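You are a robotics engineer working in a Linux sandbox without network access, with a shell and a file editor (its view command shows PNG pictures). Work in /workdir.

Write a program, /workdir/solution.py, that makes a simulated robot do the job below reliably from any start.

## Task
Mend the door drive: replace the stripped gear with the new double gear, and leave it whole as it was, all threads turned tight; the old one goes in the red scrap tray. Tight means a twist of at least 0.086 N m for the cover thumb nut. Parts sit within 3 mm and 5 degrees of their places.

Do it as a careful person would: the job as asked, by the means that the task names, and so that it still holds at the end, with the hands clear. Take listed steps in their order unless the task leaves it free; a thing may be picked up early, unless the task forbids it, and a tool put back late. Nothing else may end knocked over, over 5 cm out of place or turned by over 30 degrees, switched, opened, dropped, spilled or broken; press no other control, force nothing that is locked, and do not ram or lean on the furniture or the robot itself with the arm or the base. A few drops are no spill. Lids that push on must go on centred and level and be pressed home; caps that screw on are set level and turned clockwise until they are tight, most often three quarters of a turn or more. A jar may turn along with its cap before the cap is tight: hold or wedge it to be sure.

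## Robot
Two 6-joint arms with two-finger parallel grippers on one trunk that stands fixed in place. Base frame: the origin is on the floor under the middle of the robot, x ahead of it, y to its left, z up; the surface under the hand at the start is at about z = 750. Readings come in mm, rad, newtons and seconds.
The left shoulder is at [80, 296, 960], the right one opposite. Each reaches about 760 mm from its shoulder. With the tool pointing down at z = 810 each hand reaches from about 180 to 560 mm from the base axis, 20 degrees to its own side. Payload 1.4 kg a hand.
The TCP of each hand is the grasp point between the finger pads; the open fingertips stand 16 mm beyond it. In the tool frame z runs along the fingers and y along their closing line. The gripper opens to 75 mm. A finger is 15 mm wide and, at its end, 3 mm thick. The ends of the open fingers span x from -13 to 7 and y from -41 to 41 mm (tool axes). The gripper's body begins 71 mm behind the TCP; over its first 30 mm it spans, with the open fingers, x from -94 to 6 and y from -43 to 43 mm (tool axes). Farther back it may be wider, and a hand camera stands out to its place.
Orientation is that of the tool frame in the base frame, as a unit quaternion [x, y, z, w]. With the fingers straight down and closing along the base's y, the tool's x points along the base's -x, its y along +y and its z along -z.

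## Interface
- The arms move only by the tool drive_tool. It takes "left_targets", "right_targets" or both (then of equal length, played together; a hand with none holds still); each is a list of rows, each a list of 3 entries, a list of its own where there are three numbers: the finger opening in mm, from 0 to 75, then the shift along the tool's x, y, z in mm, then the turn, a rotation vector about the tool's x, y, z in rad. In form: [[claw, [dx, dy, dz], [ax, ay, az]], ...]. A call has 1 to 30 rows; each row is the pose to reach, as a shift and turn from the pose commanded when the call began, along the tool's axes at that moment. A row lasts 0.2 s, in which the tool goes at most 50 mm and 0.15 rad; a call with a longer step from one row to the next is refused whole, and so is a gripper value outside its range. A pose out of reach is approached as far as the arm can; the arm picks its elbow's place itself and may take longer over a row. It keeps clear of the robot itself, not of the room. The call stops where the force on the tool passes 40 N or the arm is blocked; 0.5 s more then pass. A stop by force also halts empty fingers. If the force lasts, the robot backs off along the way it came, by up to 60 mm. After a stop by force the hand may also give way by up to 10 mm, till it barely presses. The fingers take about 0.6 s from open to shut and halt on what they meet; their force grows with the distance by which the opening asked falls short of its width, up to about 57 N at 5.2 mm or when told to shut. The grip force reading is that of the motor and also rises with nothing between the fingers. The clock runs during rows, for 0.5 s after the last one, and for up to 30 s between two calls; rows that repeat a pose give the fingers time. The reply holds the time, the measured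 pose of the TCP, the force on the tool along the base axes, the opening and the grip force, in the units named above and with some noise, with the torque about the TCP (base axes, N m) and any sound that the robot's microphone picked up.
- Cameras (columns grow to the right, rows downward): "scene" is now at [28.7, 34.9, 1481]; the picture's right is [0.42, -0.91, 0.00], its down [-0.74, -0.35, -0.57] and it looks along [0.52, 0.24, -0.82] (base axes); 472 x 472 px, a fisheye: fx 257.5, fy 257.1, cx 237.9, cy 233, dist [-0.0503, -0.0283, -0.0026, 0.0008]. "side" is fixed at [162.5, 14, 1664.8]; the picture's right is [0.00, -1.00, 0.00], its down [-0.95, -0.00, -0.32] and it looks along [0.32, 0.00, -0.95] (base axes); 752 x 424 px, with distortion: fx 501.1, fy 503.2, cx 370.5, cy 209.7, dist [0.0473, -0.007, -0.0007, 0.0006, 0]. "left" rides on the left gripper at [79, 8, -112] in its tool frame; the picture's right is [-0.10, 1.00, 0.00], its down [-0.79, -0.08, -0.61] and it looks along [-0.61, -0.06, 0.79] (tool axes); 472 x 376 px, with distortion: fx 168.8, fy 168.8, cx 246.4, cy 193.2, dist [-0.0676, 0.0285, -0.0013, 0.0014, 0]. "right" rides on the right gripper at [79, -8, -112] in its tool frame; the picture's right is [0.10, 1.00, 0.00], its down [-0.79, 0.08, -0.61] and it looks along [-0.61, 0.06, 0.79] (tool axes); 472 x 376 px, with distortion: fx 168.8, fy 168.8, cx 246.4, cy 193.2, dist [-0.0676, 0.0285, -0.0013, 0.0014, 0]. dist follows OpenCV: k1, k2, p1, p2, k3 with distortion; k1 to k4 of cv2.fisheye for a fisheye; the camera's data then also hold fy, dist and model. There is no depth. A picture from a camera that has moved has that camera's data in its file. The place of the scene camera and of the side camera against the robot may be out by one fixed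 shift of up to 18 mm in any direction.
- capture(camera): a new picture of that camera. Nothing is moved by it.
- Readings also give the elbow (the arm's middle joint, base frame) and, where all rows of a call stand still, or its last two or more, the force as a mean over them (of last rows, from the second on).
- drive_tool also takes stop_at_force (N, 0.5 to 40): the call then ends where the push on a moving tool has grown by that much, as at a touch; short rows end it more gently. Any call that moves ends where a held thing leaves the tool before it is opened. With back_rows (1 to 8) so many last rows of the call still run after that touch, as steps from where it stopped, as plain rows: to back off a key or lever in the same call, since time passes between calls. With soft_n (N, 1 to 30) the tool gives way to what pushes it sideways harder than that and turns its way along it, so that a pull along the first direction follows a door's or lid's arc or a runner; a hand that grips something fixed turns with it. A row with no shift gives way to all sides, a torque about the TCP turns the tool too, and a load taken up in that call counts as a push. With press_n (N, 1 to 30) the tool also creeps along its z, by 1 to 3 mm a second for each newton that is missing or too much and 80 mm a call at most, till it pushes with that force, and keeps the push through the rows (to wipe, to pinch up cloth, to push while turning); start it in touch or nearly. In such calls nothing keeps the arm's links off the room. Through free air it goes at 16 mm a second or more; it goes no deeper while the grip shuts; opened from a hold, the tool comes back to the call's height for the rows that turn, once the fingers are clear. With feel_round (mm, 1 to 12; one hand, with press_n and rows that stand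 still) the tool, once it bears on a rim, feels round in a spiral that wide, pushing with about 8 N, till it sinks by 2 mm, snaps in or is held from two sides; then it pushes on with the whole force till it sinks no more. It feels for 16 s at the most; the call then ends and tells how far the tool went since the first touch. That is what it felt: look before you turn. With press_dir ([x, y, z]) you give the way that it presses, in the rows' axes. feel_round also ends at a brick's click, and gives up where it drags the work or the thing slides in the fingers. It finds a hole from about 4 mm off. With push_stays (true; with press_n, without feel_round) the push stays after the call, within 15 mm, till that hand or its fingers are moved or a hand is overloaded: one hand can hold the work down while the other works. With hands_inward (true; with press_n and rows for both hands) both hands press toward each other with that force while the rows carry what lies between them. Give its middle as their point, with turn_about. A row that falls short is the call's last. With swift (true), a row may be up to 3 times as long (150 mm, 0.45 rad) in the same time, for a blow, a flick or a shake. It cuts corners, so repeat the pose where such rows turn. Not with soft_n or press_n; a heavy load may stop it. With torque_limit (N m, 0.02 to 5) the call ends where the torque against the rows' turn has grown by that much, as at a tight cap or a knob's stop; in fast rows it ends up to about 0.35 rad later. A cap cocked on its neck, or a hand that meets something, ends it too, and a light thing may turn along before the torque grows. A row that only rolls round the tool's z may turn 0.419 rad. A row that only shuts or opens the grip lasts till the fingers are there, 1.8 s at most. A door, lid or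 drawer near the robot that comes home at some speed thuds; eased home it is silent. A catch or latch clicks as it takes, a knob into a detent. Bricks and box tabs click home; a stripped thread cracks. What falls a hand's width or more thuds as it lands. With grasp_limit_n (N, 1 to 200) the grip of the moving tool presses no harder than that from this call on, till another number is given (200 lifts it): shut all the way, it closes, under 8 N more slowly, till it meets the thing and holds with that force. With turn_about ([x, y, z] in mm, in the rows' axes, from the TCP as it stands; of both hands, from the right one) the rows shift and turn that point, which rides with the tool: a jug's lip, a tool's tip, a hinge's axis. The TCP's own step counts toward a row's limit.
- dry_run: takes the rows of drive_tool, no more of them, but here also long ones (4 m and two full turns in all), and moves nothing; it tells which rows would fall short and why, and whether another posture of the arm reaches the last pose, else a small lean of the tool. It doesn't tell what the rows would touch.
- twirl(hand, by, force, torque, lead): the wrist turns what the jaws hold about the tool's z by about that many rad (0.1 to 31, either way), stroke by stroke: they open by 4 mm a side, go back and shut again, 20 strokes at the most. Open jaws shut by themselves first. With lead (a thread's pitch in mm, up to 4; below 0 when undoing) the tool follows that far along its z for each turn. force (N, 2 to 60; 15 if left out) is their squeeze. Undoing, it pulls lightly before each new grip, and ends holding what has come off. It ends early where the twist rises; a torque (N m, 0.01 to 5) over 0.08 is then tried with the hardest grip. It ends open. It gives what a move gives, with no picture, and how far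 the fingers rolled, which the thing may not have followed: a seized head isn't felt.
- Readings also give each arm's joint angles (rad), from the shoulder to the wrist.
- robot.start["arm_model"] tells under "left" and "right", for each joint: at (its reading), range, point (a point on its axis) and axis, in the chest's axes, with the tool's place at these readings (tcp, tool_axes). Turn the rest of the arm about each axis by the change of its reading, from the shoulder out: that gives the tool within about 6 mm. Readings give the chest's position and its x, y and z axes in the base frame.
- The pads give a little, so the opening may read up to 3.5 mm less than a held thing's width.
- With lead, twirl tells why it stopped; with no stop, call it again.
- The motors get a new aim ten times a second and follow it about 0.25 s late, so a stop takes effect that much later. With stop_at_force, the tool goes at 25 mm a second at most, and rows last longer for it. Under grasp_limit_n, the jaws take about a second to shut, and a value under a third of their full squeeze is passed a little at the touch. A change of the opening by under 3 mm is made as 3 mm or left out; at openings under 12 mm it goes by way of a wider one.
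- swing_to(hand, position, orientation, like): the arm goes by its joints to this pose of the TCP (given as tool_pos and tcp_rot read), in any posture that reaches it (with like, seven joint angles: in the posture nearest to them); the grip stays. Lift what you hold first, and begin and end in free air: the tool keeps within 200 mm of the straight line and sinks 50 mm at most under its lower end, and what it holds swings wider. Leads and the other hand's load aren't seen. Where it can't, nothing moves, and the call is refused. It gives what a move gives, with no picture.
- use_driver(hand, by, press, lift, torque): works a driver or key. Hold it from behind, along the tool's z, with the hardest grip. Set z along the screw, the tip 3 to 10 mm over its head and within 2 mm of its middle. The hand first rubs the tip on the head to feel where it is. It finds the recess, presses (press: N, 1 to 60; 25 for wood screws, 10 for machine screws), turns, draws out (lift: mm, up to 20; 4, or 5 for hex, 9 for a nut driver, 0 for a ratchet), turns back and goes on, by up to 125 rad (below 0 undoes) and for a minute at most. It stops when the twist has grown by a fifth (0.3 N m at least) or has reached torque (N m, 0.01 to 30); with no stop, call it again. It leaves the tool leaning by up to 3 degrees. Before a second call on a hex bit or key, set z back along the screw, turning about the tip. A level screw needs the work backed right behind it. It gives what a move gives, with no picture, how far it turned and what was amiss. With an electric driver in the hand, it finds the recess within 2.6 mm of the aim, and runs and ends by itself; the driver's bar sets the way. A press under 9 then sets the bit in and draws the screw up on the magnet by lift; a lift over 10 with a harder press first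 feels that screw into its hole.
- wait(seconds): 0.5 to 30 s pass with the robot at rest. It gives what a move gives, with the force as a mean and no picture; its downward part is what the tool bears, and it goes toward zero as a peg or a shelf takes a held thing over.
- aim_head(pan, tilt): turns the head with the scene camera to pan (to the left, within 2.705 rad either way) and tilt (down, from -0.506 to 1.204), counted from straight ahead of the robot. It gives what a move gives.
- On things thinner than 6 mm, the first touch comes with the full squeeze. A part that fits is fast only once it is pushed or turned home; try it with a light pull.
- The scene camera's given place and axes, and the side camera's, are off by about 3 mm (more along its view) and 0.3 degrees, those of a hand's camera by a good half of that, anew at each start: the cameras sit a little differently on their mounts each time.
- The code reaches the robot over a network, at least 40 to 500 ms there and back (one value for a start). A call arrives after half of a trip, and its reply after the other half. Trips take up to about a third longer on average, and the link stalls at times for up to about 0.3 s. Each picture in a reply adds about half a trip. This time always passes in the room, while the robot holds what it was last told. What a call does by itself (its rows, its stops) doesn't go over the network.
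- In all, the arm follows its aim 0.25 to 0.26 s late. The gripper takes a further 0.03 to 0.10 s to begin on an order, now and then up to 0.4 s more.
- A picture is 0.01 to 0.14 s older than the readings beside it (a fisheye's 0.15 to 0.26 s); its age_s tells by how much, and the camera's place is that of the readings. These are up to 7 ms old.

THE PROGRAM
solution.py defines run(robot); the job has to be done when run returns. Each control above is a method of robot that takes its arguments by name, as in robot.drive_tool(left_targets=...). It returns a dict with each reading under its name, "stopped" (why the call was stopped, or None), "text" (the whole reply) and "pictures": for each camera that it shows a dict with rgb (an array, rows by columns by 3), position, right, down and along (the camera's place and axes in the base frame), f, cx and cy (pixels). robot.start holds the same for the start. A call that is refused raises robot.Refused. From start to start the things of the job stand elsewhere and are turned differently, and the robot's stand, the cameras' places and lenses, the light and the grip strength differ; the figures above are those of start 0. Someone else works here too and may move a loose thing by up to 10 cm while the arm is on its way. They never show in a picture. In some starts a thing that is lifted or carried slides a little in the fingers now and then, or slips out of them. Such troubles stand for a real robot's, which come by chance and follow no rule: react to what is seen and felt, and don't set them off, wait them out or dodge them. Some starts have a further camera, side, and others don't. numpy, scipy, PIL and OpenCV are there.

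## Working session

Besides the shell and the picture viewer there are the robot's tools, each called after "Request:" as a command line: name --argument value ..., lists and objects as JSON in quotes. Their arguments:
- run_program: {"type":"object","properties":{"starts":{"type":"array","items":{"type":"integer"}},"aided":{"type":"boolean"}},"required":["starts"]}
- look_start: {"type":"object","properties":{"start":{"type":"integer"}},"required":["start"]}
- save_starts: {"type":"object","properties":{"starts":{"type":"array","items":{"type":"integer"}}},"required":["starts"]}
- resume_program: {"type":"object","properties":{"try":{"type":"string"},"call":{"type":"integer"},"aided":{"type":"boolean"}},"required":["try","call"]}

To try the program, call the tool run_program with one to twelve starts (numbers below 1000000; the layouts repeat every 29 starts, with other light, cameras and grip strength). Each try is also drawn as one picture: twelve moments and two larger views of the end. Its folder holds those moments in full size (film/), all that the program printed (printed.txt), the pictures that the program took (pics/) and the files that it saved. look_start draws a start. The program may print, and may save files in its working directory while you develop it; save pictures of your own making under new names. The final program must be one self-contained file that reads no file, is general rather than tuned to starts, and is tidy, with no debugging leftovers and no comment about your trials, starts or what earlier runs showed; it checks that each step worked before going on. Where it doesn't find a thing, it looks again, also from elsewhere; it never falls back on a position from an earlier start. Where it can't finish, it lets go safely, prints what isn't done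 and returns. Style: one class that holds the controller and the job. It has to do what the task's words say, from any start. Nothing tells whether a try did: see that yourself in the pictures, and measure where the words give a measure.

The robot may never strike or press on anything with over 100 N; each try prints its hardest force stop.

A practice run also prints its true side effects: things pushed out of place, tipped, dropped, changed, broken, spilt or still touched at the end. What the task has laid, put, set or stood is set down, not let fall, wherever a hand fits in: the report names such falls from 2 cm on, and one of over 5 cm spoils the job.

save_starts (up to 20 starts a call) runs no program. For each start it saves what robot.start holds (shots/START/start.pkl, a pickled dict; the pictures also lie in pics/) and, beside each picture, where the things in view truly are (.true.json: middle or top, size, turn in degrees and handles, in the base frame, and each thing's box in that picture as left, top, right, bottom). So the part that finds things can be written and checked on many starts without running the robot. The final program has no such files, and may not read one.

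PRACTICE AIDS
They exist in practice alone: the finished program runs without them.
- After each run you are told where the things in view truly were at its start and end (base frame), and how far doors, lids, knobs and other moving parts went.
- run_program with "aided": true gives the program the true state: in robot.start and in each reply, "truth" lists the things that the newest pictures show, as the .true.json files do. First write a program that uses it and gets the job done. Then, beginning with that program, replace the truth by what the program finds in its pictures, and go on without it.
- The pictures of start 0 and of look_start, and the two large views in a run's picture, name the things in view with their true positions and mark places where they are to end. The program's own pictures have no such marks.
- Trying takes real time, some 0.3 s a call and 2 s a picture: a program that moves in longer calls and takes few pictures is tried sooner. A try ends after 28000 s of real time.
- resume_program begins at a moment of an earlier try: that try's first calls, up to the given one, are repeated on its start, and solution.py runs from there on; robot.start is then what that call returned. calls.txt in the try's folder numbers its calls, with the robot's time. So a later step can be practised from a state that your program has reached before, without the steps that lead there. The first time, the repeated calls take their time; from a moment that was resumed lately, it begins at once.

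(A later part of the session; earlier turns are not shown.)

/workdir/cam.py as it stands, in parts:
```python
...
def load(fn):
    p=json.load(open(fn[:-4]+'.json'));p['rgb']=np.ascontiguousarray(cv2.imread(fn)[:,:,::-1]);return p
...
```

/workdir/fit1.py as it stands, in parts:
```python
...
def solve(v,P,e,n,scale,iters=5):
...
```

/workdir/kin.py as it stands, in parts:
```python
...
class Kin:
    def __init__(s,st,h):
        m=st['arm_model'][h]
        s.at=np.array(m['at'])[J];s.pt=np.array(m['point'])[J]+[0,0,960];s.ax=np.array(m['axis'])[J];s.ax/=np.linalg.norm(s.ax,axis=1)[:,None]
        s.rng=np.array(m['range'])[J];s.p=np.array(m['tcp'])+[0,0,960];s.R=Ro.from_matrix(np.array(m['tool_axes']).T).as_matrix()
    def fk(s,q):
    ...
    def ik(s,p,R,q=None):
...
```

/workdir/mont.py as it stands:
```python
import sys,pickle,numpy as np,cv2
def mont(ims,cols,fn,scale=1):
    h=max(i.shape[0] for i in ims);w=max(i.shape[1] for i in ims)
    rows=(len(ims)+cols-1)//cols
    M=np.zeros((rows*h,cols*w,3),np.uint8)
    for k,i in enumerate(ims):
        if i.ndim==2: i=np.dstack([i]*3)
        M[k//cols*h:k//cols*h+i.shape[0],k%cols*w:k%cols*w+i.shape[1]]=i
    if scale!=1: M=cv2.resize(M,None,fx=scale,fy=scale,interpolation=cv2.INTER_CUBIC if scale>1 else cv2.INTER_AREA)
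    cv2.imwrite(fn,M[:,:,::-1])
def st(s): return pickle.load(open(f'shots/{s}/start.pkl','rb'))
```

View /workdir/v/a.png

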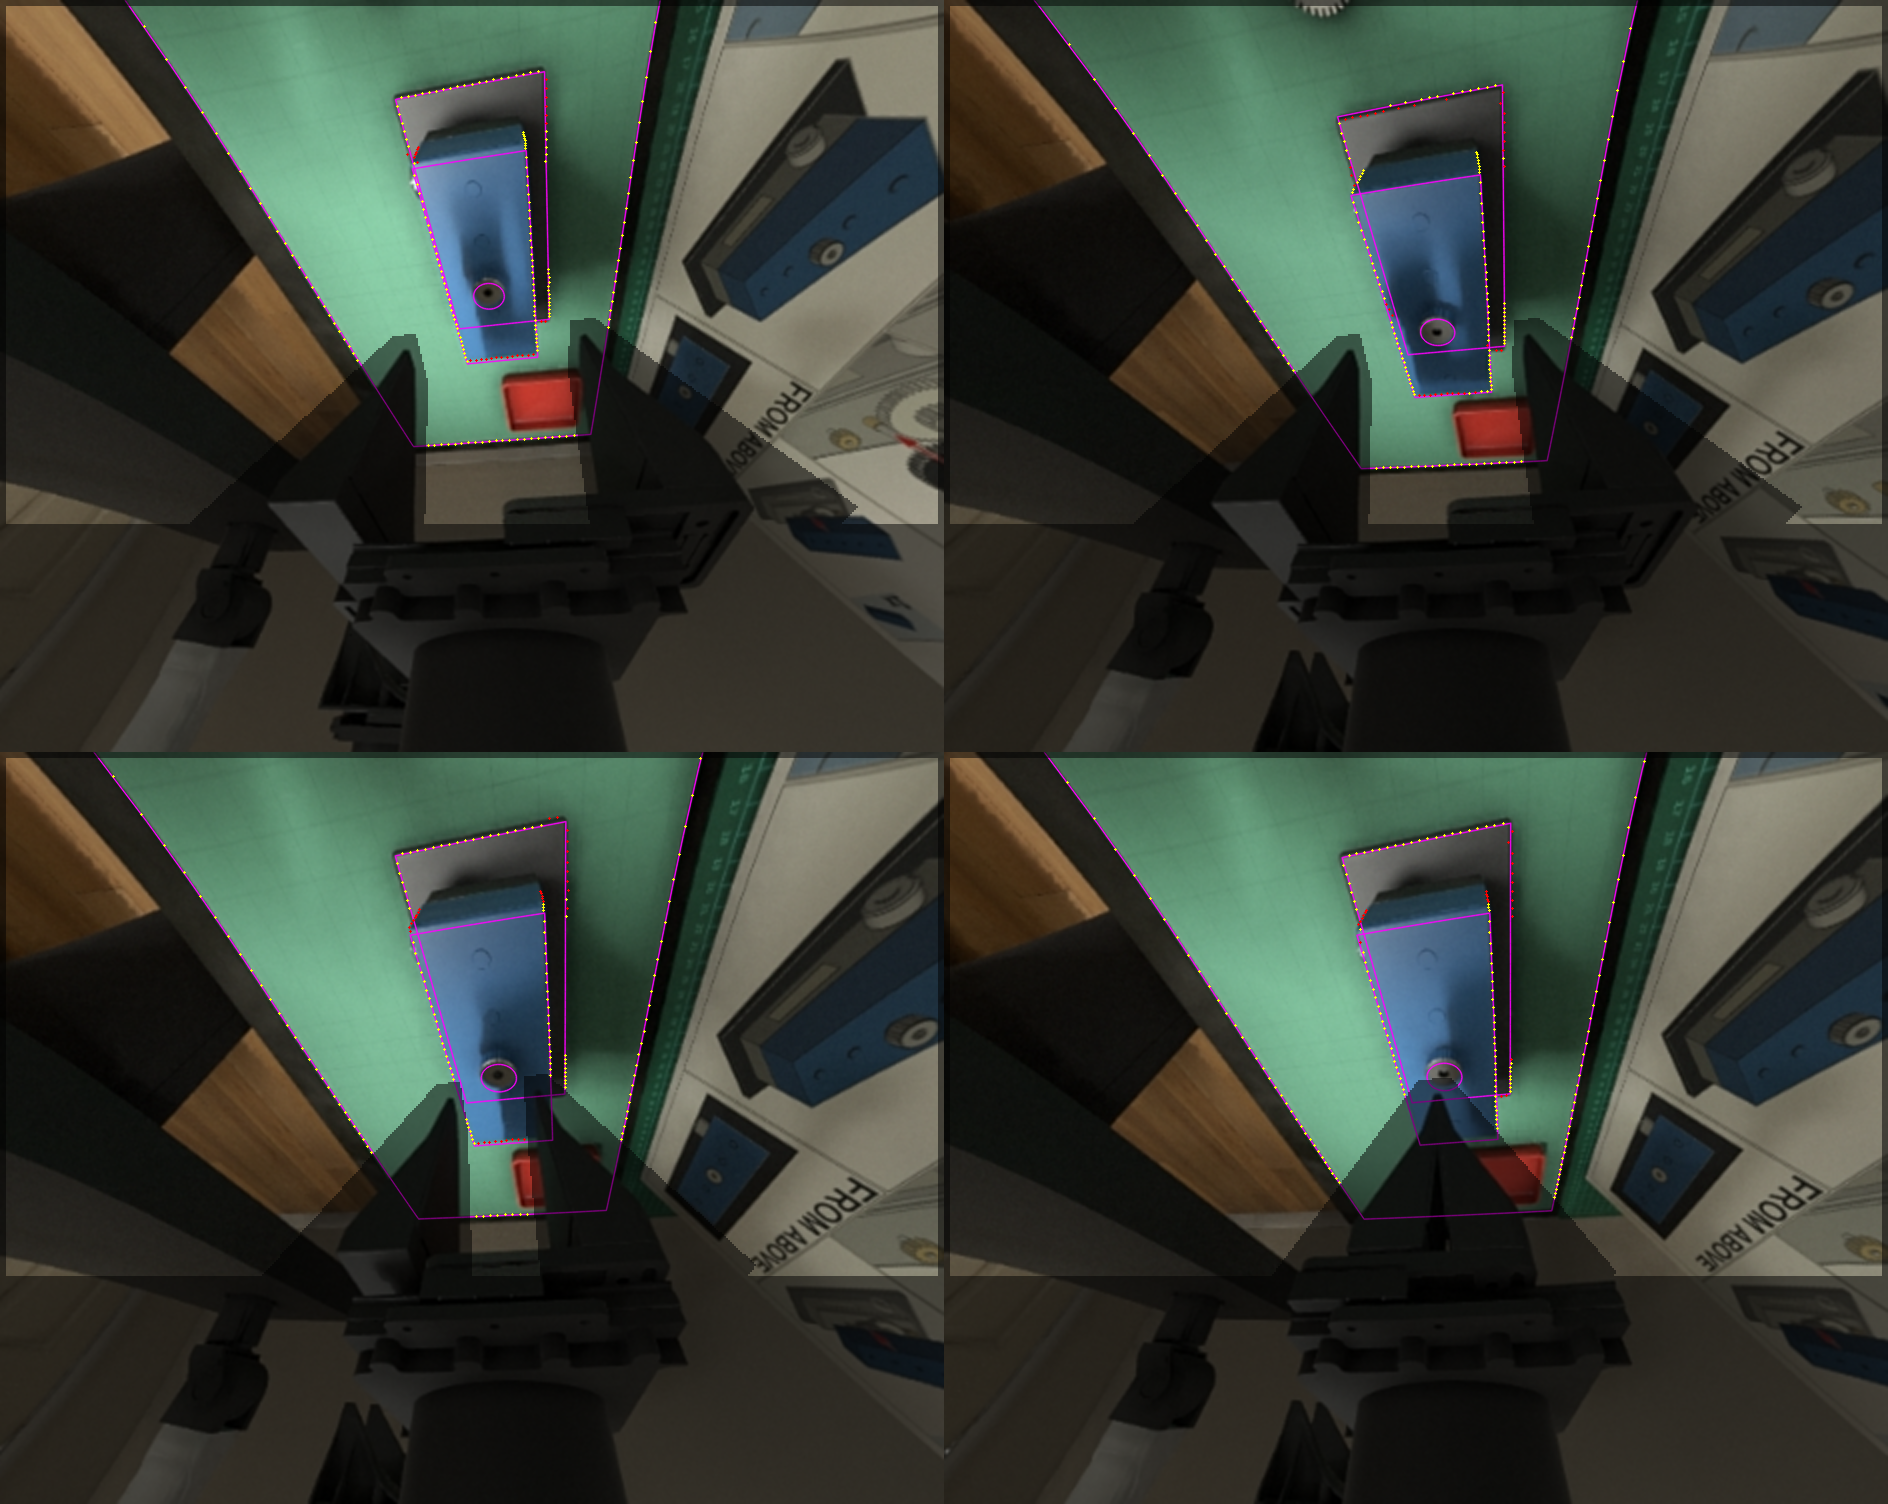

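```bash
cd /workdir; cat > an2.py <<'E'
from kin import *
np.set_printoptions(precision=2,suppress=True,linewidth=200)
for run in ['runs/004_start3','runs/004_start0']:
    st,LOG=pickle.load(open(run+'/log.pkl','rb'))
    K=Kin(st,'left');q=None;D=[];T=[];Q=[]
    for kind,h,p,R,r in LOG:
        if h!='left' or kind=='pic': continue
        q,e=K.ik(p,R,q);m=np.array(r['left_joint angles'])[J]
        Jm=K.fk(m)[2];w=np.r_[np.array(r['left_contact_force'])/1000,r['left_ft_torque']]
        T.append(Jm.T@w);D.append(m-q);Q.append(m)
    D=np.array(D);T=np.array(T);Q=np.array(Q)
    for i in range(6):
        a=np.polyfit(D[:,i],T[:,i],1);print(i,a,np.std(T[:,i]-np.polyval(a,D[:,i])).round(3),np.unique(np.round(Q[:,i]*1000))[:14])
    print(LOG[5][4]['text'] if LOG[5][0]!='pic' else LOG[6][4]['text'])
E
python3 an2.py; python3 -c "
from mont import *
st,LOG=pickle.load(open('runs/004_start3/log.pkl','rb'))
P=[r['pictures']['left']['rgb'] for k,h,p,R,r in LOG if k=='pic']
ims=[(255*(P[i][150:290,130:370]/255.)**0.6).astype(np.uint8) for i in (-6,-4,-3,-1)]
mont(ims,2,'v/a.png',4)
"
```

```text
0 [35.6  -0.02] 0.261 [548. 550. 553. 555. 559. 560. 562. 564. 565. 567. 569. 572. 574. 576.]
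1 [-43.12   0.48] 0.868 [796. 798. 813. 815. 826. 827. 831. 833. 836. 838. 840. 841. 846. 850.]
2 [170.06  -0.15] 1.099 [805. 808. 824. 843. 850. 866. 869. 873. 876. 878. 880. 887. 888. 890.]
3 [-171.12   -0.08] 1.085 [1143. 1145. 1147. 1154. 1161. 1162. 1173. 1175. 1176. 1178. 1180. 1185. 1187. 1189.]
4 [-4.59  0.04] 0.116 [1358. 1360.]
5 [ 2.5  -0.01] 0.254 [-1004. -1002.  -997.  -995.  -993.  -991.  -990.  -988.  -986.  -984.  -983.  -981.  -979.  -977.]
time_s: 13.2
left_tool_pos: [466.9, 42.1, 914.7]
left_tcp_rot: [0.698, 0.704, -0.087, 0.098]
left_contact_force: [-4.6, 3.0, -2.8]
left_mean force: [-5.24, 3.35, -1.45]
left_ft_torque: [0.02, -0.05, 0.03]
left_opening: 74.9
left_finger_force: 0.1
left_joint angles: [0.567, 0.841, 0.0, 0.876, 1.267, 1.36, -0.977]
left_elbow: [243.1, 184.0, 1136.1]
right_tool_pos: [252.5, -330.4, 984.3]
right_tcp_rot: [0.002, 1.0, -0.002, 0.0]
right_contact_force: [1.5, 0.2, 1.6]
right_mean force: [2.41, 0.22, 1.06]
right_ft_torque: [-0.02, -0.02, -0.08]
right_opening: 74.9
right_finger_force: 0.1
right_joint angles: [-0.126, -0.129, 0.0, 1.929, 1.34, 1.574, -0.122]
right_elbow: [45.9, -298.3, 1222.0]
chest position: [-0.1, 0.0, 959.9]
chest axes: [[1.0, 0.0, 0.0], [0.0, 1.0, 0.0], [0.0, 0.0, 1.0]]
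head pan, tilt: [-0.332, 1.201]
0 [56.27 -0.1 ] 0.241 [510. 511. 513. 515. 517. 522. 524. 525. 527. 529. 531. 532. 536. 538.]
1 [-28.1    0.25] 0.739 [590. 592. 600. 604. 606. 613. 614. 616. 618. 620. 625. 634. 637. 639.]
2 [154.06  -0.55] 0.778 [1248. 1250. 1272. 1276. 1286. 1288. 1290. 1295. 1297. 1299. 1304. 1306. 1311. 1314.]
3 [-111.11   -0.35] 0.874 [878. 880. 888. 890. 895. 897. 902. 904. 911. 913. 915. 916. 918. 922.]
4 [ 6.71 -0.04] 0.122 [1510. 1511. 1513. 1515. 1517.]
5 [10.56 -0.03] 0.063 [-264. -262. -257. -255. -250. -248. -246. -244. -243. -241. -239. -237. -236. -234.]
time_s: 12.9
left_tool_pos: [439.1, 77.6, 913.0]
left_tcp_rot: [0.373, 0.919, -0.046, 0.119]
left_contact_force: [-4.3, 3.6, -1.0]
left_mean force: [-4.34, 2.82, -0.95]
left_ft_torque: [0.01, 0.01, 0.06]
left_opening: 75.1
left_finger_force: 0.0
left_joint angles: [0.532, 0.606, 0.0, 1.288, 0.998, 1.517, -0.232]
left_elbow: [207.0, 214.2, 1177.1]
right_tool_pos: [253.2, -331.3, 984.4]
right_tcp_rot: [0.001, 1.0, -0.007, 0.002]
right_contact_force: [2.1, 0.7, 0.5]
right_mean force: [2.27, 0.51, 0.85]
right_ft_torque: [-0.03, 0.0, -0.04]
right_opening: 75.1
right_finger_force: 0.1
right_joint angles: [-0.122, -0.129, 0.0, 1.929, 1.337, 1.585, -0.119]
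right_elbow: [46.1, -298.1, 1222.0]
chest position: [-0.2, -0.1, 960.1]
chest axes: [[1.0, 0.0, 0.0], [0.0, 1.0, 0.0], [0.0, 0.0, 1.0]]
head pan, tilt: [0.436, 0.958]
```

View /workdir/v/a.png

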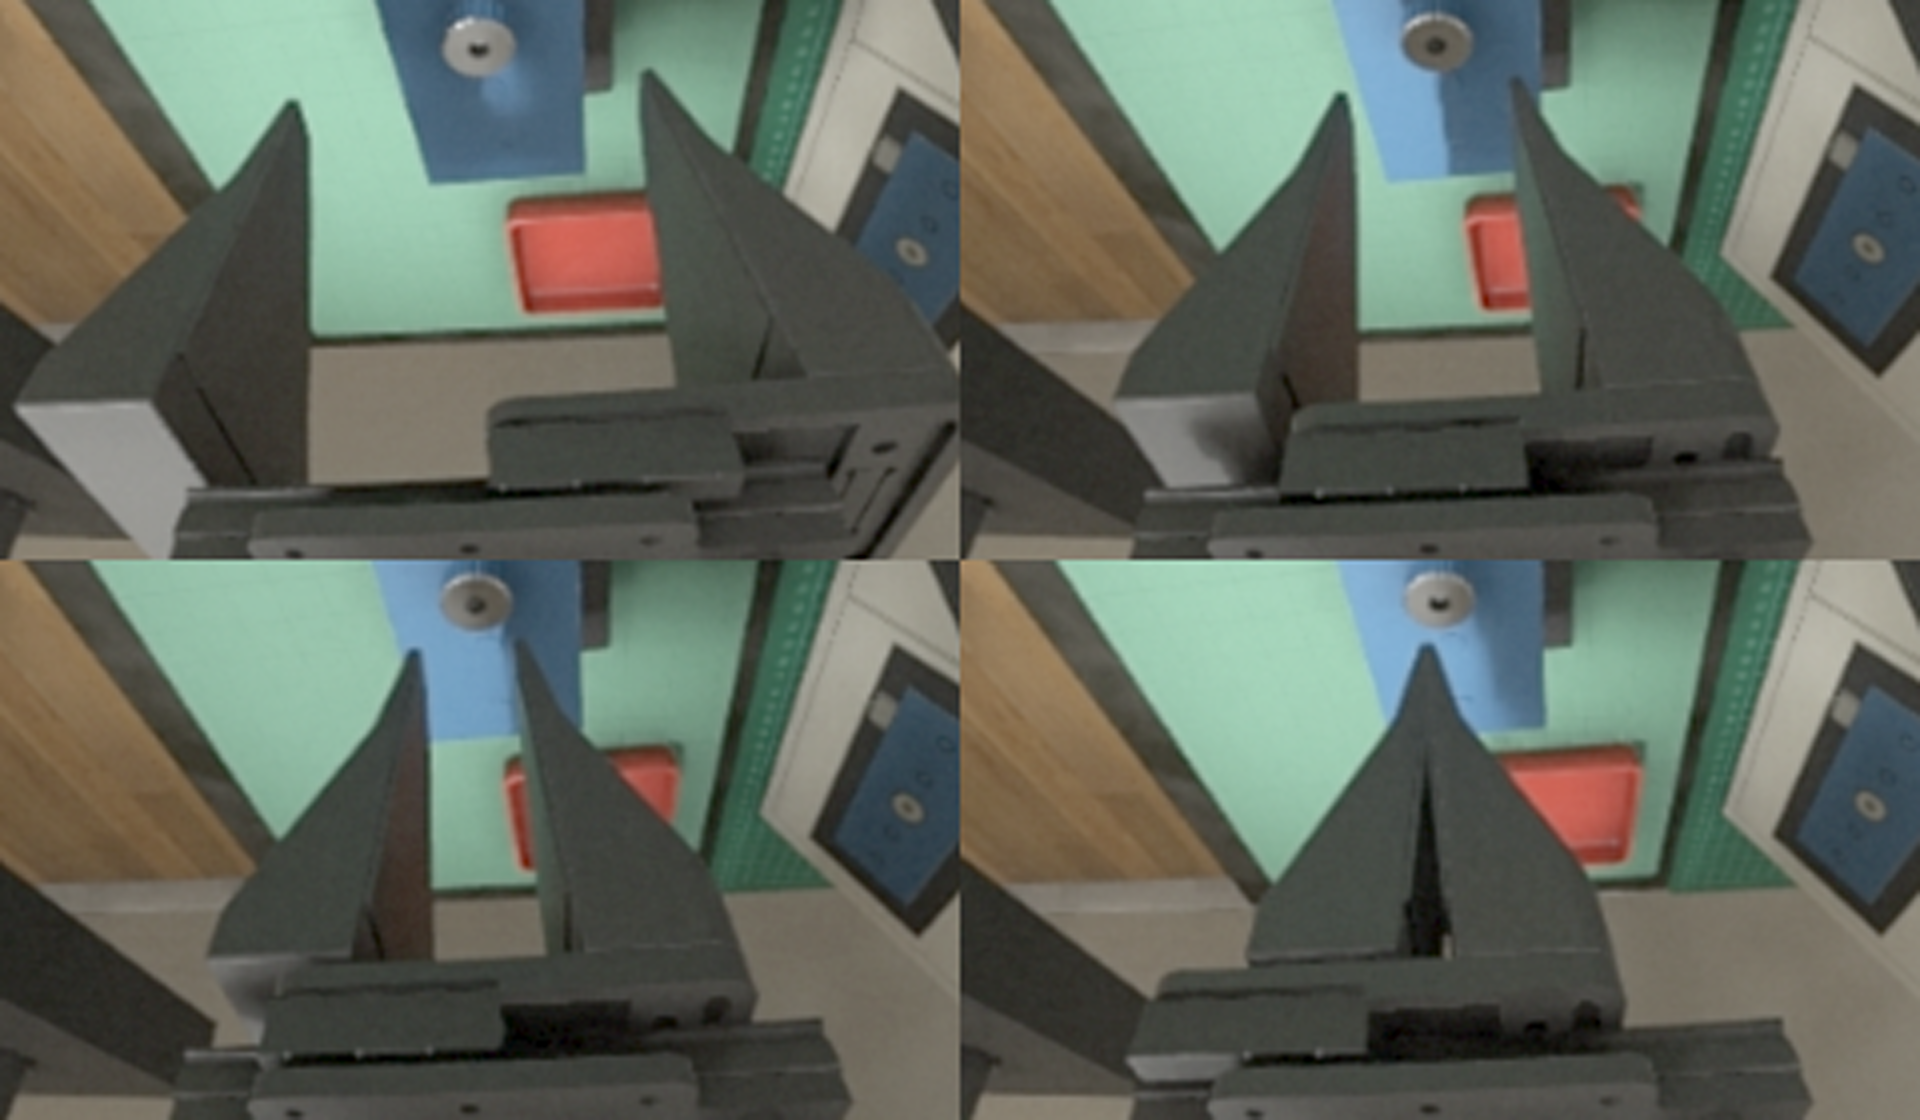

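```bash
mkdir -p /workdir/dev; cd /workdir/dev; cat > core.py <<'E'
from types import SimpleNamespace

import cv2
import numpy as np
from scipy.spatial.transform import Rotation

UP = np.array([0.0, 0.0, 1.0])
LEAN = np.radians(14)
JOINTS = [0, 1, 3, 4, 5, 6]
JOINT_FRICTION = np.array([0.005, 0.017, 0.011, 0.009, 0.006, 0.007])

BOARD = ([-300, -158, -0.01], [300, 98, 0])
PLATE = ([-86, -42, 0], [86, 42, 3])
HOUSING = ([-68, -27, 0], [68, 27, 33])
COVER = ([-68, -27, 33], [68, 27, 67])


def turn(vector):
    return cv2.Rodrigues(np.asarray(vector, float))[0]


def turn_of(matrix):
    return Rotation.from_matrix(matrix).as_rotvec()


def hand_axes(heading, lean=LEAN):
    """Tool axes with the camera looking along `heading` and the fingers leaning that way."""
    return turn([0, 0, heading]) @ turn([0, -lean, 0]) @ np.diag([-1.0, 1.0, -1.0])


# ---------------------------------------------------------------- kinematics

def forward(arm, q):
    """Tool position, tool axes and Jacobian at the joint angles q."""
    R, t, points, axes = np.eye(3), np.zeros(3), [], []
    for point, axis, angle in zip(arm.points, arm.axes, q - arm.zero):
        points.append(R @ point + t)
        axes.append(R @ axis)
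        Q = turn(axis * angle)
        t, R = t + R @ (point - Q @ point), R @ Q
    p = R @ arm.tcp + t
    return p, R @ arm.tool, np.hstack([np.cross(axes, p - np.array(points)), axes]).T


def inverse(arm, p, R, q):
    """Joint angles near q that give the pose, and by how many mm they miss it."""
    q, weight = np.array(q, float), np.array([1, 1, 1, 200, 200, 200.0])
    for _ in range(40):
        at, axes, J = forward(arm, q)
        miss = np.r_[p - at, turn_of(R @ axes.T)] * weight
        if np.abs(miss).max() < 0.01:
            break
        J = J * weight[:, None]
        step = np.linalg.solve(J.T @ J + 4 * np.eye(6), J.T @ miss)
        q = np.clip(q + step * min(1, 0.3 / np.abs(step).max()), arm.limits[:, 0], arm.limits[:, 1])
    return q, np.abs(miss).max()


# ---------------------------------------------------------------- pictures

def make_view(picture):
    rgb = picture["rgb"].astype(np.float32)
    soft = cv2.GaussianBlur(rgb, (0, 0), 0.8) + 6
    log = np.log(soft)
    gr, gb = log[..., 1] - log[..., 0], log[..., 1] - log[..., 2]
    green = np.minimum.reduce([(gr - 0.1) / 0.15, gb / 0.1, (0.8 - gr) / 0.15, (soft[..., 1] - 40) / 20])
    blue = np.minimum((gr - gb - 0.25) / 0.2, (0.02 - gb) / 0.1)
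    axes = np.array([picture["right"], picture["down"], picture["along"]]).T
    return SimpleNamespace(
        rgb=rgb, soft=soft, gr=gr, gb=gb, green=green.clip(0, 1), blue=blue.clip(0, 1),
        free=np.ones(rgb.shape[:2], np.uint8),
        p=np.array(picture["position"], float), R=Rotation.from_matrix(axes).as_matrix(),
        f=np.array([picture["f"], picture.get("fy", picture["f"])]), c=np.array([picture["cx"], picture["cy"]]),
        dist=np.array(picture.get("dist", np.zeros(5)), float), fisheye=picture.get("model") == "fisheye")


def project(view, points):
    X, k = (np.asarray(points, float) - view.p) @ view.R, view.dist
    if view.fisheye:
        r = np.hypot(X[..., 0], X[..., 1]) + 1e-9
        a = np.arctan2(r, X[..., 2])
        gain = a * (1 + k[0] * a ** 2 + k[1] * a ** 4 + k[2] * a ** 6 + k[3] * a ** 8) / r
        u, unseen = X[..., :2] * gain[..., None], a > 1.3
    else:
        z = np.maximum(X[..., 2], 1e-3)
        x, y = X[..., 0] / z, X[..., 1] / z
        r2 = x * x + y * y
        gain = 1 + r2 * (k[0] + r2 * (k[1] + r2 * k[4]))
        u = np.stack([x * gain + 2 * k[2] * x * y + k[3] * (r2 + 2 * x * x),
                      y * gain + k[2] * (r2 + 2 * y * y) + 2 * k[3] * x * y], -1)
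        unseen = r2 > 4
    return np.where(unseen[..., None], 20.0, u) * view.f + view.c


def rays(view, pixels):
    pixels = np.asarray(pixels, float)
    K = np.array([[view.f[0], 0, view.c[0]], [0, view.f[1], view.c[1]], [0, 0, 1]])
    flat = pixels.reshape(-1, 1, 2)
    if view.fisheye:
        plane = cv2.fisheye.undistortPoints(flat, K, view.dist)
    else:
        plane = cv2.undistortPointsIter(flat, K, view.dist, None, None, (3, 30, 1e-8))
    d = np.concatenate([plane.reshape(pixels.shape), np.ones(pixels.shape[:-1] + (1,))], -1) @ view.R.T
    return d / np.linalg.norm(d, axis=-1, keepdims=True)


def on_plane(view, pixels, z):
    d = rays(view, pixels)
    return view.p + d * ((z - view.p[2]) / d[..., 2])[..., None]


def sample(image, pixels):
    grid = pixels.reshape(len(pixels), -1, 2).astype(np.float32)
    values = cv2.remap(image, grid[..., 0], grid[..., 1], cv2.INTER_CUBIC, borderMode=cv2.BORDER_REPLICATE)
    return values.reshape(pixels.shape[:-1] + image.shape[2:])


def in_sight(view, pixels):
    h, w = view.free.shape
    i = np.clip(pixels.round().astype(int), 0, [w - 1, h - 1])
    return (pixels > 3).all(-1) & (pixels < [w - 4, h - 4]).all(-1) & (view.free[i[..., 1], i[..., 0]] > 0)


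def mask_out(view, points):
    pixels = project(view, points)
    pixels = pixels[np.abs(pixels).max(1) < 2000]
    if len(pixels) > 2:
        cv2.fillConvexPoly(view.free, cv2.convexHull(pixels.round().astype(np.int32)), 0)


def box_outline(eye, box, step):
    """Points, tangents and outward directions along a box's outline as seen from `eye`."""
    box, parts = np.array(box, float), []
    for a in range(3):
        b, c = (a + 1) % 3, (a + 2) % 3
        count = int((box[1, a] - box[0, a] - 6) / step) + 1
        for i, j in ((0, 0), (0, 1), (1, 0), (1, 1)):
            out = np.zeros(3)
            out[b], out[c] = 2 * i - 1, 2 * j - 1
            if count < 2 or (out[b] * (eye[b] - box[i, b]) > 0) == (out[c] * (eye[c] - box[j, c]) > 0):
                continue
            edge = np.zeros((count, 3, 3))
            edge[:, 0, a] = np.linspace(box[0, a] + 3, box[1, a] - 3, count)
            edge[:, 0, b], edge[:, 0, c], edge[:, 1, a], edge[:, 2] = box[i, b], box[j, c], 1, out
            parts.append(edge)
    return np.concatenate(parts)


def behind(eye, points, box, margin=2):
    d = points - eye + 1e-9
    near, far = (np.array(box[0]) - margin - eye) / d, (np.array(box[1]) + margin - eye) / d
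    enter = np.minimum(near, far).max(1)
    return (enter < np.maximum(near, far).min(1)) & (enter < 1)


def edge_frames(view, edges):
    u = project(view, edges[:, 0])
    t = project(view, edges[:, 0] + 0.5 * edges[:, 1]) - u
    t /= np.linalg.norm(t, axis=1, keepdims=True) + 1e-9
    n = np.c_[t[:, 1], -t[:, 0]]
    return u, t, n * np.sign(((project(view, edges[:, 0] + 0.5 * edges[:, 2]) - u) * n).sum(1))[:, None]


def sharpen(view, e, t, n):
    """Move rough edge points along n onto the colour step; also gives its contrast."""
    s = np.arange(-2.5, 2.51, 0.5)
    for _ in range(2):
        line = e[:, None] + s[:, None] * n[:, None]
        colours = sum(sample(view.rgb, line + k * t[:, None]) for k in (-1, 0, 1)) / 3
        step = colours[:, :2].mean(1) - colours[:, -2:].mean(1)
        contrast = np.linalg.norm(step, axis=1) + 1e-6
        slope = np.maximum(-np.diff((colours * step[:, None]).sum(2) / contrast[:, None]), 0) ** 2 + 1e-9
        e = e + (slope @ (s[1:] - 0.25) / slope.sum(1))[:, None] * n
    return e, contrast


def find_edges(view, edges, inside, reach, least=0.45):
    """Where the map `inside` falls off across each model edge: point, normal, found."""
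    u, t, n = edge_frames(view, edges)
    s = np.arange(-reach - 1.5, reach + 1.51, 0.5)
    profile = sample(inside, u[:, None] + s[:, None] * n[:, None])
    fall, s = profile[:, :-6] - profile[:, 6:], s[3:-3]
    best = np.argmax(fall * (1 - 0.3 * np.abs(s) / reach), 1)
    e, contrast = sharpen(view, u + s[best, None] * n, t, n)
    return e, n, (fall[np.arange(len(u)), best] > least) & (contrast > 12) & in_sight(view, u) & in_sight(view, e)


def fit(residual, steps, stiffness, scale, rounds=4):
    """Robust Gauss-Newton fit from zero; gives the solution, its residuals and its covariance."""
    x, stiffness = np.zeros(len(steps)), np.diag(stiffness)
    for _ in range(rounds):
        r = residual(x)
        J = np.array([(residual(x + d) - r) / d.sum() for d in np.diag(steps)]).T
        w = 1 / (1 + (r / scale) ** 2)
        H = J.T @ (J * w[:, None]) + stiffness
        x = x - np.linalg.solve(H, J.T @ (w * r) + stiffness @ x)
    return x, residual(x), np.linalg.inv(H)


def landmarks(view, covered):
    """The fixed outlines that the view can see, each with the map that is high inside it."""
    body = (HOUSING[0], COVER[1] if covered else [68, 27, 45])
    marks = []
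    for box, step, inside in ((BOARD, 10, view.green), (PLATE, 4, 1 - view.green)):
        edges = box_outline(view.p, box, step)
        marks.append((edges[~behind(view.p, edges[:, 0], body)], inside))
    if covered:
        edges = box_outline(view.p, COVER, 4)
        marks.append((edges[edges[:, 0, 2] > COVER[0][2] + 1], view.blue))
    return marks


def aim_roughly(view, covered, span=0.15):
    """Turn the view until the landmarks lie about on their outlines."""
    sides = []
    for edges, inside in landmarks(view, covered):
        u, _, n = edge_frames(view, edges)
        near = (np.abs(u - view.c) < 300).all(1)
        if near.any():
            pair = view.p + 100 * rays(view, np.stack([u - 4 * n, u + 4 * n], 1)[near])
            sides.append((pair, cv2.GaussianBlur(inside, (0, 0), 2)))
    start, best = view.R, (-1, view.R)
    steps = np.arange(-span, span + 0.01, 0.03)
    for vector in np.stack(np.meshgrid(steps, steps, [-0.05, 0, 0.05]), -1).reshape(-1, 3):
        view.R, score = start @ turn(vector), 0
        for pair, inside in sides:
            u = project(view, pair)
            i = u[in_sight(view, u).all(1)].round().astype(int)
            score += (inside[i[:, 0, 1], i[:, 0, 0]] - inside[i[:, 1, 1], i[:, 1, 0]]).sum()
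        if score > best[0]:
            best = score, view.R
    view.R = best[1]


def locate_view(view, covered, stages=((12, 4), (7, 2), (4, 1), (2, 0.4), (2, 0.3))):
    """Fit the view's pose to the landmarks; gives the share of them that agree and the covariance."""
    for reach, scale in stages:
        found, sought = [], 0
        for edges, inside in landmarks(view, covered):
            edges = edges[in_sight(view, project(view, edges[:, 0]))]
            if len(edges):
                e, n, ok = find_edges(view, edges, inside, reach)
                found.append((edges[ok, 0], e[ok], n[ok]))
                sought += len(edges)
        if sum(len(f[0]) for f in found) < 25:
            return 0, np.eye(6) * 100
        points, e, n = (np.concatenate(part) for part in zip(*found))
        p, R = view.p, view.R

        def residual(x):
            view.p, view.R = p + x[:3], turn(x[3:]) @ R
            return ((project(view, points) - e) * n).sum(1)

        _, r, covariance = fit(residual, [1e-2] * 3 + [1e-4] * 3, [0.02] * 3 + [100] * 3, scale)
    view.dbg = (points, e, n, r)
    return (np.abs(r) < 0.8).sum() / sought, covariance


class Ctl:
    def __init__(self, robot):
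        self.robot = robot
        self.origin, self.frame = np.zeros(3), np.eye(3)
        self.covered = True
        self.arms = {hand: self.make_arm(hand) for hand in ("left", "right")}
        self.take_readings(robot.start)
        for arm in self.arms.values():
            arm.sent = arm.read
            arm.aim = arm.q.copy()

    def make_arm(self, hand):
        start = self.robot.start
        model, camera = start["arm_model"][hand], start["pictures"][hand]
        chest, origin = np.array(start["chest axes"]).T, np.array(start["chest position"])
        axes = np.array(model["axis"])[JOINTS] @ chest.T
        tool = Rotation.from_quat(start[hand + "_tcp_rot"]).as_matrix()
        view = make_view(camera)
        zero = np.array(model["at"])[JOINTS]
        limits = np.array(model["range"])[JOINTS]
        limits[2, 0] = 0.35
        return SimpleNamespace(
            name=hand, zero=zero, q=zero, limits=limits,
            points=np.array(model["point"])[JOINTS] @ chest.T + origin,
            axes=axes / np.linalg.norm(axes, axis=1, keepdims=True),
            tcp=chest @ model["tcp"] + origin,
            tool=Rotation.from_matrix(chest @ np.array(model["tool_axes"]).T).as_matrix(),
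            eye=tool.T @ (view.p - start[hand + "_tool_pos"]), eye_axes=tool.T @ view.R,
            offset=np.zeros(6), lead=np.array([-JOINT_FRICTION, JOINT_FRICTION]), claw=75.0, held=None)

    def set_frame(self, origin, yaw):
        """From here on all poses are in the drive's frame."""
        self.origin, self.frame = np.array(origin, float), turn([0, 0, yaw])
        for arm in self.arms.values():
            arm.points, arm.tcp = (arm.points - origin) @ self.frame, (arm.tcp - origin) @ self.frame
            arm.axes, arm.tool = arm.axes @ self.frame, self.frame.T @ arm.tool
            arm.sent = (arm.sent[0] - origin) @ self.frame, self.frame.T @ arm.sent[1]
            arm.read = (arm.read[0] - origin) @ self.frame, self.frame.T @ arm.read[1]

    def take_readings(self, reply):
        self.reply = reply
        for hand, arm in self.arms.items():
            arm.read = ((reply[hand + "_tool_pos"] - self.origin) @ self.frame,
                        self.frame.T @ Rotation.from_quat(reply[hand + "_tcp_rot"]).as_matrix())
            arm.q = inverse(arm, *arm.read, np.array(reply[hand + "_joint angles"])[JOINTS])[0]
            arm.opening = reply[hand + "_opening"]

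    def pose(self, arm):
        """Where the tool truly is, by the joint readings and the last picture."""
        return forward(arm, arm.q + arm.offset)[:2]

    def send(self, arm, aims, **options):
        """Play joint aims as rows; gives why the call stopped, or None."""
        p0, R0 = arm.sent
        poses = [forward(arm, aim)[:2] for aim in aims]
        rows = [[arm.claw, (R0.T @ (p - p0)).tolist(), turn_of(R0.T @ R).tolist()] for p, R in poses]
        reply = self.robot.drive_tool(**{arm.name + "_targets": rows}, **options)
        self.take_readings(reply)
        if reply["stopped"]:
            arm.sent, arm.aim = arm.read, arm.q.copy()
        else:
            arm.sent, arm.aim = poses[-1], aims[-1]
        return reply["stopped"]

    def follow(self, arm, poses, learn=True, **options):
        """Take the tool through true poses, leading each joint by its friction."""
        before = arm.q.copy()
        q, aim, aims, way = arm.q, arm.aim, [], np.zeros(6)
        for p, R in poses:
            goal, miss = inverse(arm, p, R, q + arm.offset)
            if miss > 1:
                raise RuntimeError(f"a pose is out of the {arm.name} arm's reach")
            goal = goal - arm.offset
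            moves = np.abs(goal - q) > 0.0007
            way = np.where(moves, np.sign(goal - q), way)
            q = np.where(moves, goal, q)
            last, aim = aim, np.where(moves, q + np.where(way > 0, arm.lead[1], arm.lead[0]), aim)
            (a, A), (b, B) = forward(arm, last)[:2], forward(arm, aim)[:2]
            count = int(max(np.linalg.norm(b - a) / 45, np.linalg.norm(turn_of(B @ A.T)) / 0.135)) + 1
            aims += list(np.linspace(last, aim, count + 1)[1:])
        aims.append(aim)
        for first in range(0, len(aims), 30):
            stopped = self.send(arm, aims[first:first + 30], **options)
            if stopped:
                return stopped
        if learn:
            lead = arm.aim - arm.q
            for j in np.flatnonzero(way):
                side = int(way[j] > 0)
                if (arm.q[j] - before[j]) * way[j] > 0.0007 or (lead[j] - arm.lead[side, j]) * way[j] > 0:
                    change = np.clip(lead[j] - arm.lead[side, j], -0.012, 0.012)
                    arm.lead[side, j] += 0.8 * change
                    arm.lead[1 - side, j] += 0.3 * change
        return None

    def line(self, arm, p, R, speed=25.0):
        """Poses along a straight way to (p, R), slowing towards its end."""
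        a, A = self.pose(arm)
        swing = turn_of(R @ A.T)
        count = int(max(np.linalg.norm(p - a) / speed, np.linalg.norm(swing) / 0.1) * 1.4) + 1
        shares = np.sin(np.linspace(0, np.pi / 2, count + 1)[1:])
        return [(a + s * (p - a), turn(s * swing) @ A) for s in shares]

    def move(self, arm, p, R, within=2.0, speed=25.0, tries=4, **options):
        p = np.asarray(p, float)
        for _ in range(tries):
            stopped = self.follow(arm, self.line(arm, p, R, speed), **options)
            if stopped or np.linalg.norm((self.pose(arm)[0] - p) * [1, 1, 0.6]) < within:
                return stopped

    def grip(self, arm, claw, **options):
        arm.claw = float(claw)
        return self.send(arm, [arm.aim] * 3, **options)

    def snap(self, arm):
        """A hand picture, placed where the readings put it, with the gripper masked out."""
        reply = self.robot.capture(camera=arm.name)
        view = make_view(reply["pictures"][arm.name])
        p, R = self.pose(arm)
        view.p, view.R = p + R @ arm.eye, R @ arm.eye_axes
        half = arm.opening / 2
        finger = np.array([[-14, -3, 19], [9, -3, 19], [-14, 6, 19], [9, 6, 19], [9, -3, -20], [9, 18, -20],
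                           [9, -3, -68], [9, 33, -68], [-70, -3, -68]]) + [0, half, 0]
        for side in (-1, 1):
            mask_out(view, p + (finger * [1, side, 1]) @ R.T)
        view.free[int(project(view, p + R @ [6, 0, -60])[1]):] = 0
        return view

    def look(self, arm, rough=False):
        """A hand picture fitted to the landmarks; corrects what is known of the tool's pose."""
        view = self.snap(arm)
        p, R = view.p, view.R
        share = 0
        if not rough:
            share, covariance = locate_view(view, self.covered)
        if share < 0.6:
            view.p, view.R = p, R
            aim_roughly(view, self.covered)
            share, covariance = locate_view(view, self.covered)
        view.share, view.cov = share, covariance
        if share < 0.45:
            view.p, view.R, view.located = p, R, False
            return view
        view.located = True
        tool = view.R @ arm.eye_axes.T
        arm.offset = inverse(arm, view.p - tool @ arm.eye, tool, arm.q + arm.offset)[0] - arm.q
        return view
E
cat > devt.py <<'E'
import pickle,os,numpy as np,time
np.set_printoptions(precision=2,suppress=True,linewidth=200)
from core import *
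class Rec:
    """records all calls"""
    def __init__(s,robot): s._r=robot;s.start=robot.start;s.Refused=robot.Refused;s.n=0;s.truth={};s.log=[];s.see(robot.start)
    def see(s,r):
        for t in r.get('truth',[]) or []: s.truth[t['name']]=t
    def __getattr__(s,k):
        f=getattr(s._r,k)
        def g(**a):
            r=f(**a);s.n+=1;s.see(r);s.log.append((k,a,{x:y for x,y in r.items() if x not in('pictures',)}))
            if r.get('stopped'): print('   STOP',s.n,r['stopped'])
            for l in r['text'].split('\n'):
                if not l.startswith(('time_s','left_','right_','chest','head','taken','left joints','right joints')): print('   TEXT',s.n,l)
            return r
        return g
def tr(c,*names):
    out=[]
    for n in names:
        t=c.robot.truth.get(n)
        if t and 'centre' in t: out.append(f"{n}: {(np.array(t['centre'])-c.origin)@c.frame} yaw {t.get('yaw')} tilt {t.get('tilt')}")
    return ' | '.join(out)
def save(c,name):
    d={k:v for k,v in c.__dict__.items() if k not in('robot',)}
    pickle.dump(d,open(f'state_{name}.pkl','wb'));print('SAVED',name,'at call',c.robot.n)
def restore(cls,robot,fn):
    c=cls.__new__(cls);c.__dict__.update(pickle.load(open(fn,'rb')));c.robot=robot;c.take_readings(robot.start);return c
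def keep(c,v,tag):
    d={k:getattr(v,k) for k in('p','R','f','c','dist','fisheye')};d['rgb']=v.rgb.astype(np.uint8);d['free']=v.free
    d['truth']=dict(c.robot.truth);d['origin']=c.origin;d['frame']=c.frame;d['opening']={h:a.opening for h,a in c.arms.items()}
    d['eye']={h:(a.eye,a.eye_axes) for h,a in c.arms.items()}
    os.makedirs('views',exist_ok=True);pickle.dump(d,open(f'views/{c.robot.n:04d}_{tag}.pkl','wb'))
def unkeep(fn):
    d=pickle.load(open(fn,'rb'))
    v=make_view(dict(rgb=d['rgb'],position=d['p'],right=d['R'][:,0],down=d['R'][:,1],along=d['R'][:,2],f=d['f'][0],fy=d['f'][1],cx=d['c'][0],cy=d['c'][1],dist=d['dist'],model='fisheye' if d['fisheye'] else 'radial'))
    v.free=d['free'];v.d=d;return v
def ang(R,R0=np.eye(3)): return np.degrees(turn_of(R@R0.T))
E
cd ..; cat > solution.py <<'E'
import sys;sys.path.insert(0,'/workdir/dev')
from devt import *
def run(robot):
    robot=Rec(robot);c=Ctl(robot);L=c.arms['left'];Rr=c.arms['right']
    c.move(Rr,[230,-360,960],hand_axes(0,0.1),within=20,speed=40)
    t=robot.truth['door drive'];c.set_frame([t['centre'][0],t['centre'][1],758],np.radians(t['yaw']))
    def look(tag,**k):
        a=c.pose(L);v=c.look(L,**k);b=c.pose(L);keep(c,v,tag)
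        print(robot.n,tag,'at',b[0],'surprise',b[0]-a[0],ang(b[1],a[1]),'share %.2f'%v.share,'sd',np.sqrt(np.diag(v.cov))[:3],'open',L.opening,robot.log[-2][2].get('left_finger_force'),tr(c,'cover thumb nut'));return v
    lean=np.radians(12)
    c.move(L,[0,0,140],hand_axes(0,0.26),within=5);look('a',rough=True)
    base=L.points[0];rad=np.arctan2(-base[1],-base[0]);print('radial',np.degrees(rad))
    G=np.array([-2,0,10.]);N=np.array([0,0,75.5])
    def at(h,dz=0): R=hand_axes(h,lean);return N+[0,0,dz]-R@G,R
    h0,h1=rad-1.3,rad+0.6
    L.claw=36
    c.move(L,*at(h0,25),within=1);look('b');c.move(L,*at(h0,15),within=.7);look('b')
    save(c,'above')
    c.move(L,*at(h0),within=.7);look('c');print('target',at(h0)[0])
    for k in range(4):
        c.grip(L,0,grasp_limit_n=30);look('grip')
        c.follow(L,[at(h) for h in np.linspace(h0,h1,18)[1:]],learn=False);print('target',at(h1)[0],c.reply['left_contact_force'],c.reply['left_ft_torque']);look('turned')
        save(c,f't{k}')
        if k==3: break
        c.grip(L,34);look('open')
        c.follow(L,[at(h) for h in np.linspace(h1,h0,18)[1:]]);look('back');c.move(L,*at(h0),within=.7)
    pickle.dump(robot.log,open('log.pkl','wb'))
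E
```

```text
(no output)
```

Request:
run_program --starts '[3]' --aided true

```text
start 3: the program ran to its end; ended at 76 s after 57 calls; force stops 0; side effects: gt nut is still touched; picture: runs/005_start3/film.png
truly, at the start (base frame, mm): double gear middle [433.0, 180.0, 770.0], turned -63.0 degrees; drive cover middle [465.0, 40.0, 808.0], turned -90.0 degrees; cover thumb nut middle [465.0, 40.0, 831.0], turned -90.0 degrees; red scrap tray top [497.0, -165.0, 762.0], turned -90.0 degrees; door drive middle [465.0, 40.0, 796.0], turned -90.0 degrees; drive board middle [435.0, 40.0, 754.0], turned -90.0 degrees; scrap tray middle [497.0, -165.0, 767.0], turned -90.0 degrees; drive leaflet middle [690.0, 20.0, 886.0], turned -90.0 degrees
truly, at the end (base frame, mm): double gear middle [433.0, 180.0, 770.0], turned -63.0 degrees; drive cover middle [464.0, 39.0, 808.0], turned -90.0 degrees; cover thumb nut middle [465.0, 40.0, 832.0], turned -14.0 degrees; red scrap tray top [497.0, -165.0, 762.0], turned -90.0 degrees; door drive middle [465.0, 40.0, 796.0], turned -90.0 degrees; drive board middle [435.0, 40.0, 754.0], turned -90.0 degrees; drive leaflet middle [690.0, 20.0, 886.0], turned -90.0 degrees; scrap tray middle [497.0, -165.0, 767.0], turned -90.0 degrees; craft mat middle [800.0, 0.0, 751.0], turned -90.0 degrees; circuit board middle [765.0, -247.0, 755.0], turned -98.0 degrees; polish tin lid middle [700.0, 405.0, 766.0], turned -90.0 degrees; polish tin middle [700.0, 405.0, 759.0], turned -90.0 degrees; console board middle [610.0, 45.0, 435.0], turned -90.0 degrees; board plug middle [797.0, -244.0, 756.0], turned -90.0 degrees; model console middle [909.0, 31.0, 760.0], turned -64.0 degrees
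rned at [ 1.04 -3.25 85.54] surprise [ 5.26 -2.9   0.25] [ 0.71 -0.31  0.09] share 0.60 sd [0.51 0.8  0.69] open 16.8 31.1 cover thumb nut: [ 0.  0. 74.] yaw 18.0 tilt 0
SAVED t0 at call 22
24 open at [ 1.91 -4.4  85.51] surprise [ 0.36 -0.16 -0.03] [-0.07 -0.04 -0.12] share 0.57 sd [0.52 0.83 0.73] open 33.9 0.0 cover thumb nut: [ 0.  0. 74.] yaw 18.0 tilt 0
26 back at [-11.53   5.88  85.36] surprise [-6.33  3.85  0.14] [-0.09  0.35  0.24] share 0.67 sd [0.7  0.5  0.48] open 33.9 0.0 cover thumb nut: [ 0.  0. 74.] yaw 18.0 tilt 0
31 grip at [-4.67  0.39 84.72] surprise [-0.74  0.89 -0.45] [-0.49 -0.08  0.05] share 0.64 sd [0.62 0.45 0.42] open 16.8 31.1 cover thumb nut: [ 0.  0. 74.] yaw 19.0 tilt 0
target [ 0.12 -4.03 84.87] [-2.2, 2.7, 1.4] [0.0, -0.14, -0.09]
33 turned at [-5.53 -0.38 85.43] surprise [0. 0. 0.] [0. 0. 0.] share 0.39 sd [0.71 1.37 0.97] open 16.8 30.4 cover thumb nut: [ 0.  0. 74.] yaw 128.0 tilt 0
SAVED t1 at call 33
35 open at [-4.81 -1.91 85.49] surprise [0. 0. 0.] [0. 0. 0.] share 0.45 sd [0.51 1.14 0.99] open 33.9 0.2 cover thumb nut: [ 0.  0. 74.] yaw 128.0 tilt 0
37 back at [-0.69 -2.98 85.2 ] surprise [ 0.47 -1.23  0.23] [ 0.26 -0.07 -0.07] share 0.66 sd [0.6  0.43 0.42] open 33.9 0.1 cover thumb nut: [ 0.  0. 74.] yaw 128.0 tilt 0
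43 grip at [-1.01 -0.73 84.69] surprise [ 2.83 -0.53 -0.23] [-0.3  -0.11 -0.38] share 0.64 sd [0.61 0.43 0.41] open 16.8 31.0 cover thumb nut: [ 0.  0. 74.] yaw 127.0 tilt 0
target [ 0.12 -4.03 84.87] [-3.8, 4.4, 0.7] [-0.06, -0.09, -0.09]
45 turned at [ 1.22 -1.08 85.78] surprise [ 5.38 -3.18  0.56] [-0.19 -0.33 -0.88] share 0.45 sd [0.52 1.11 0.95] open 16.8 31.2 cover thumb nut: [ 0.  0. 74.] yaw -124.0 tilt 0
SAVED t2 at call 45
47 open at [ 1.36 -2.54 85.53] surprise [ 0.5   0.1  -0.24] [0.94 0.04 1.05] share 0.56 sd [0.51 0.82 0.71] open 33.9 0.0 cover thumb nut: [ 0.  0. 74.] yaw -124.0 tilt 0
49 back at [-19.74   1.95  85.8 ] surprise [-8.27  4.32  0.53] [-0.04  0.21  0.26] share 0.68 sd [0.7  0.54 0.48] open 33.9 0.0 cover thumb nut: [ 0.  0. 74.] yaw -124.0 tilt 0
55 grip at [-2.02 -0.42 84.77] surprise [ 1.79 -0.63 -2.07] [-0.55 -0.12 -0.17] share 0.67 sd [0.59 0.42 0.4 ] open 16.8 30.9 cover thumb nut: [ 0.  0. 74.] yaw -123.0 tilt 0
target [ 0.12 -4.03 84.87] [-2.2, 3.1, 1.4] [-0.1, -0.05, -0.1]
57 turned at [ 0.34 -1.89 85.62] surprise [ 4.34 -2.9   1.52] [ 0.85 -0.32  0.1 ] share 0.54 sd [0.5  0.8  0.69] open 16.8 31.2 cover thumb nut: [ 0.  0. 74.] yaw -14.0 tilt 0
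SAVED t3 at call 57
```

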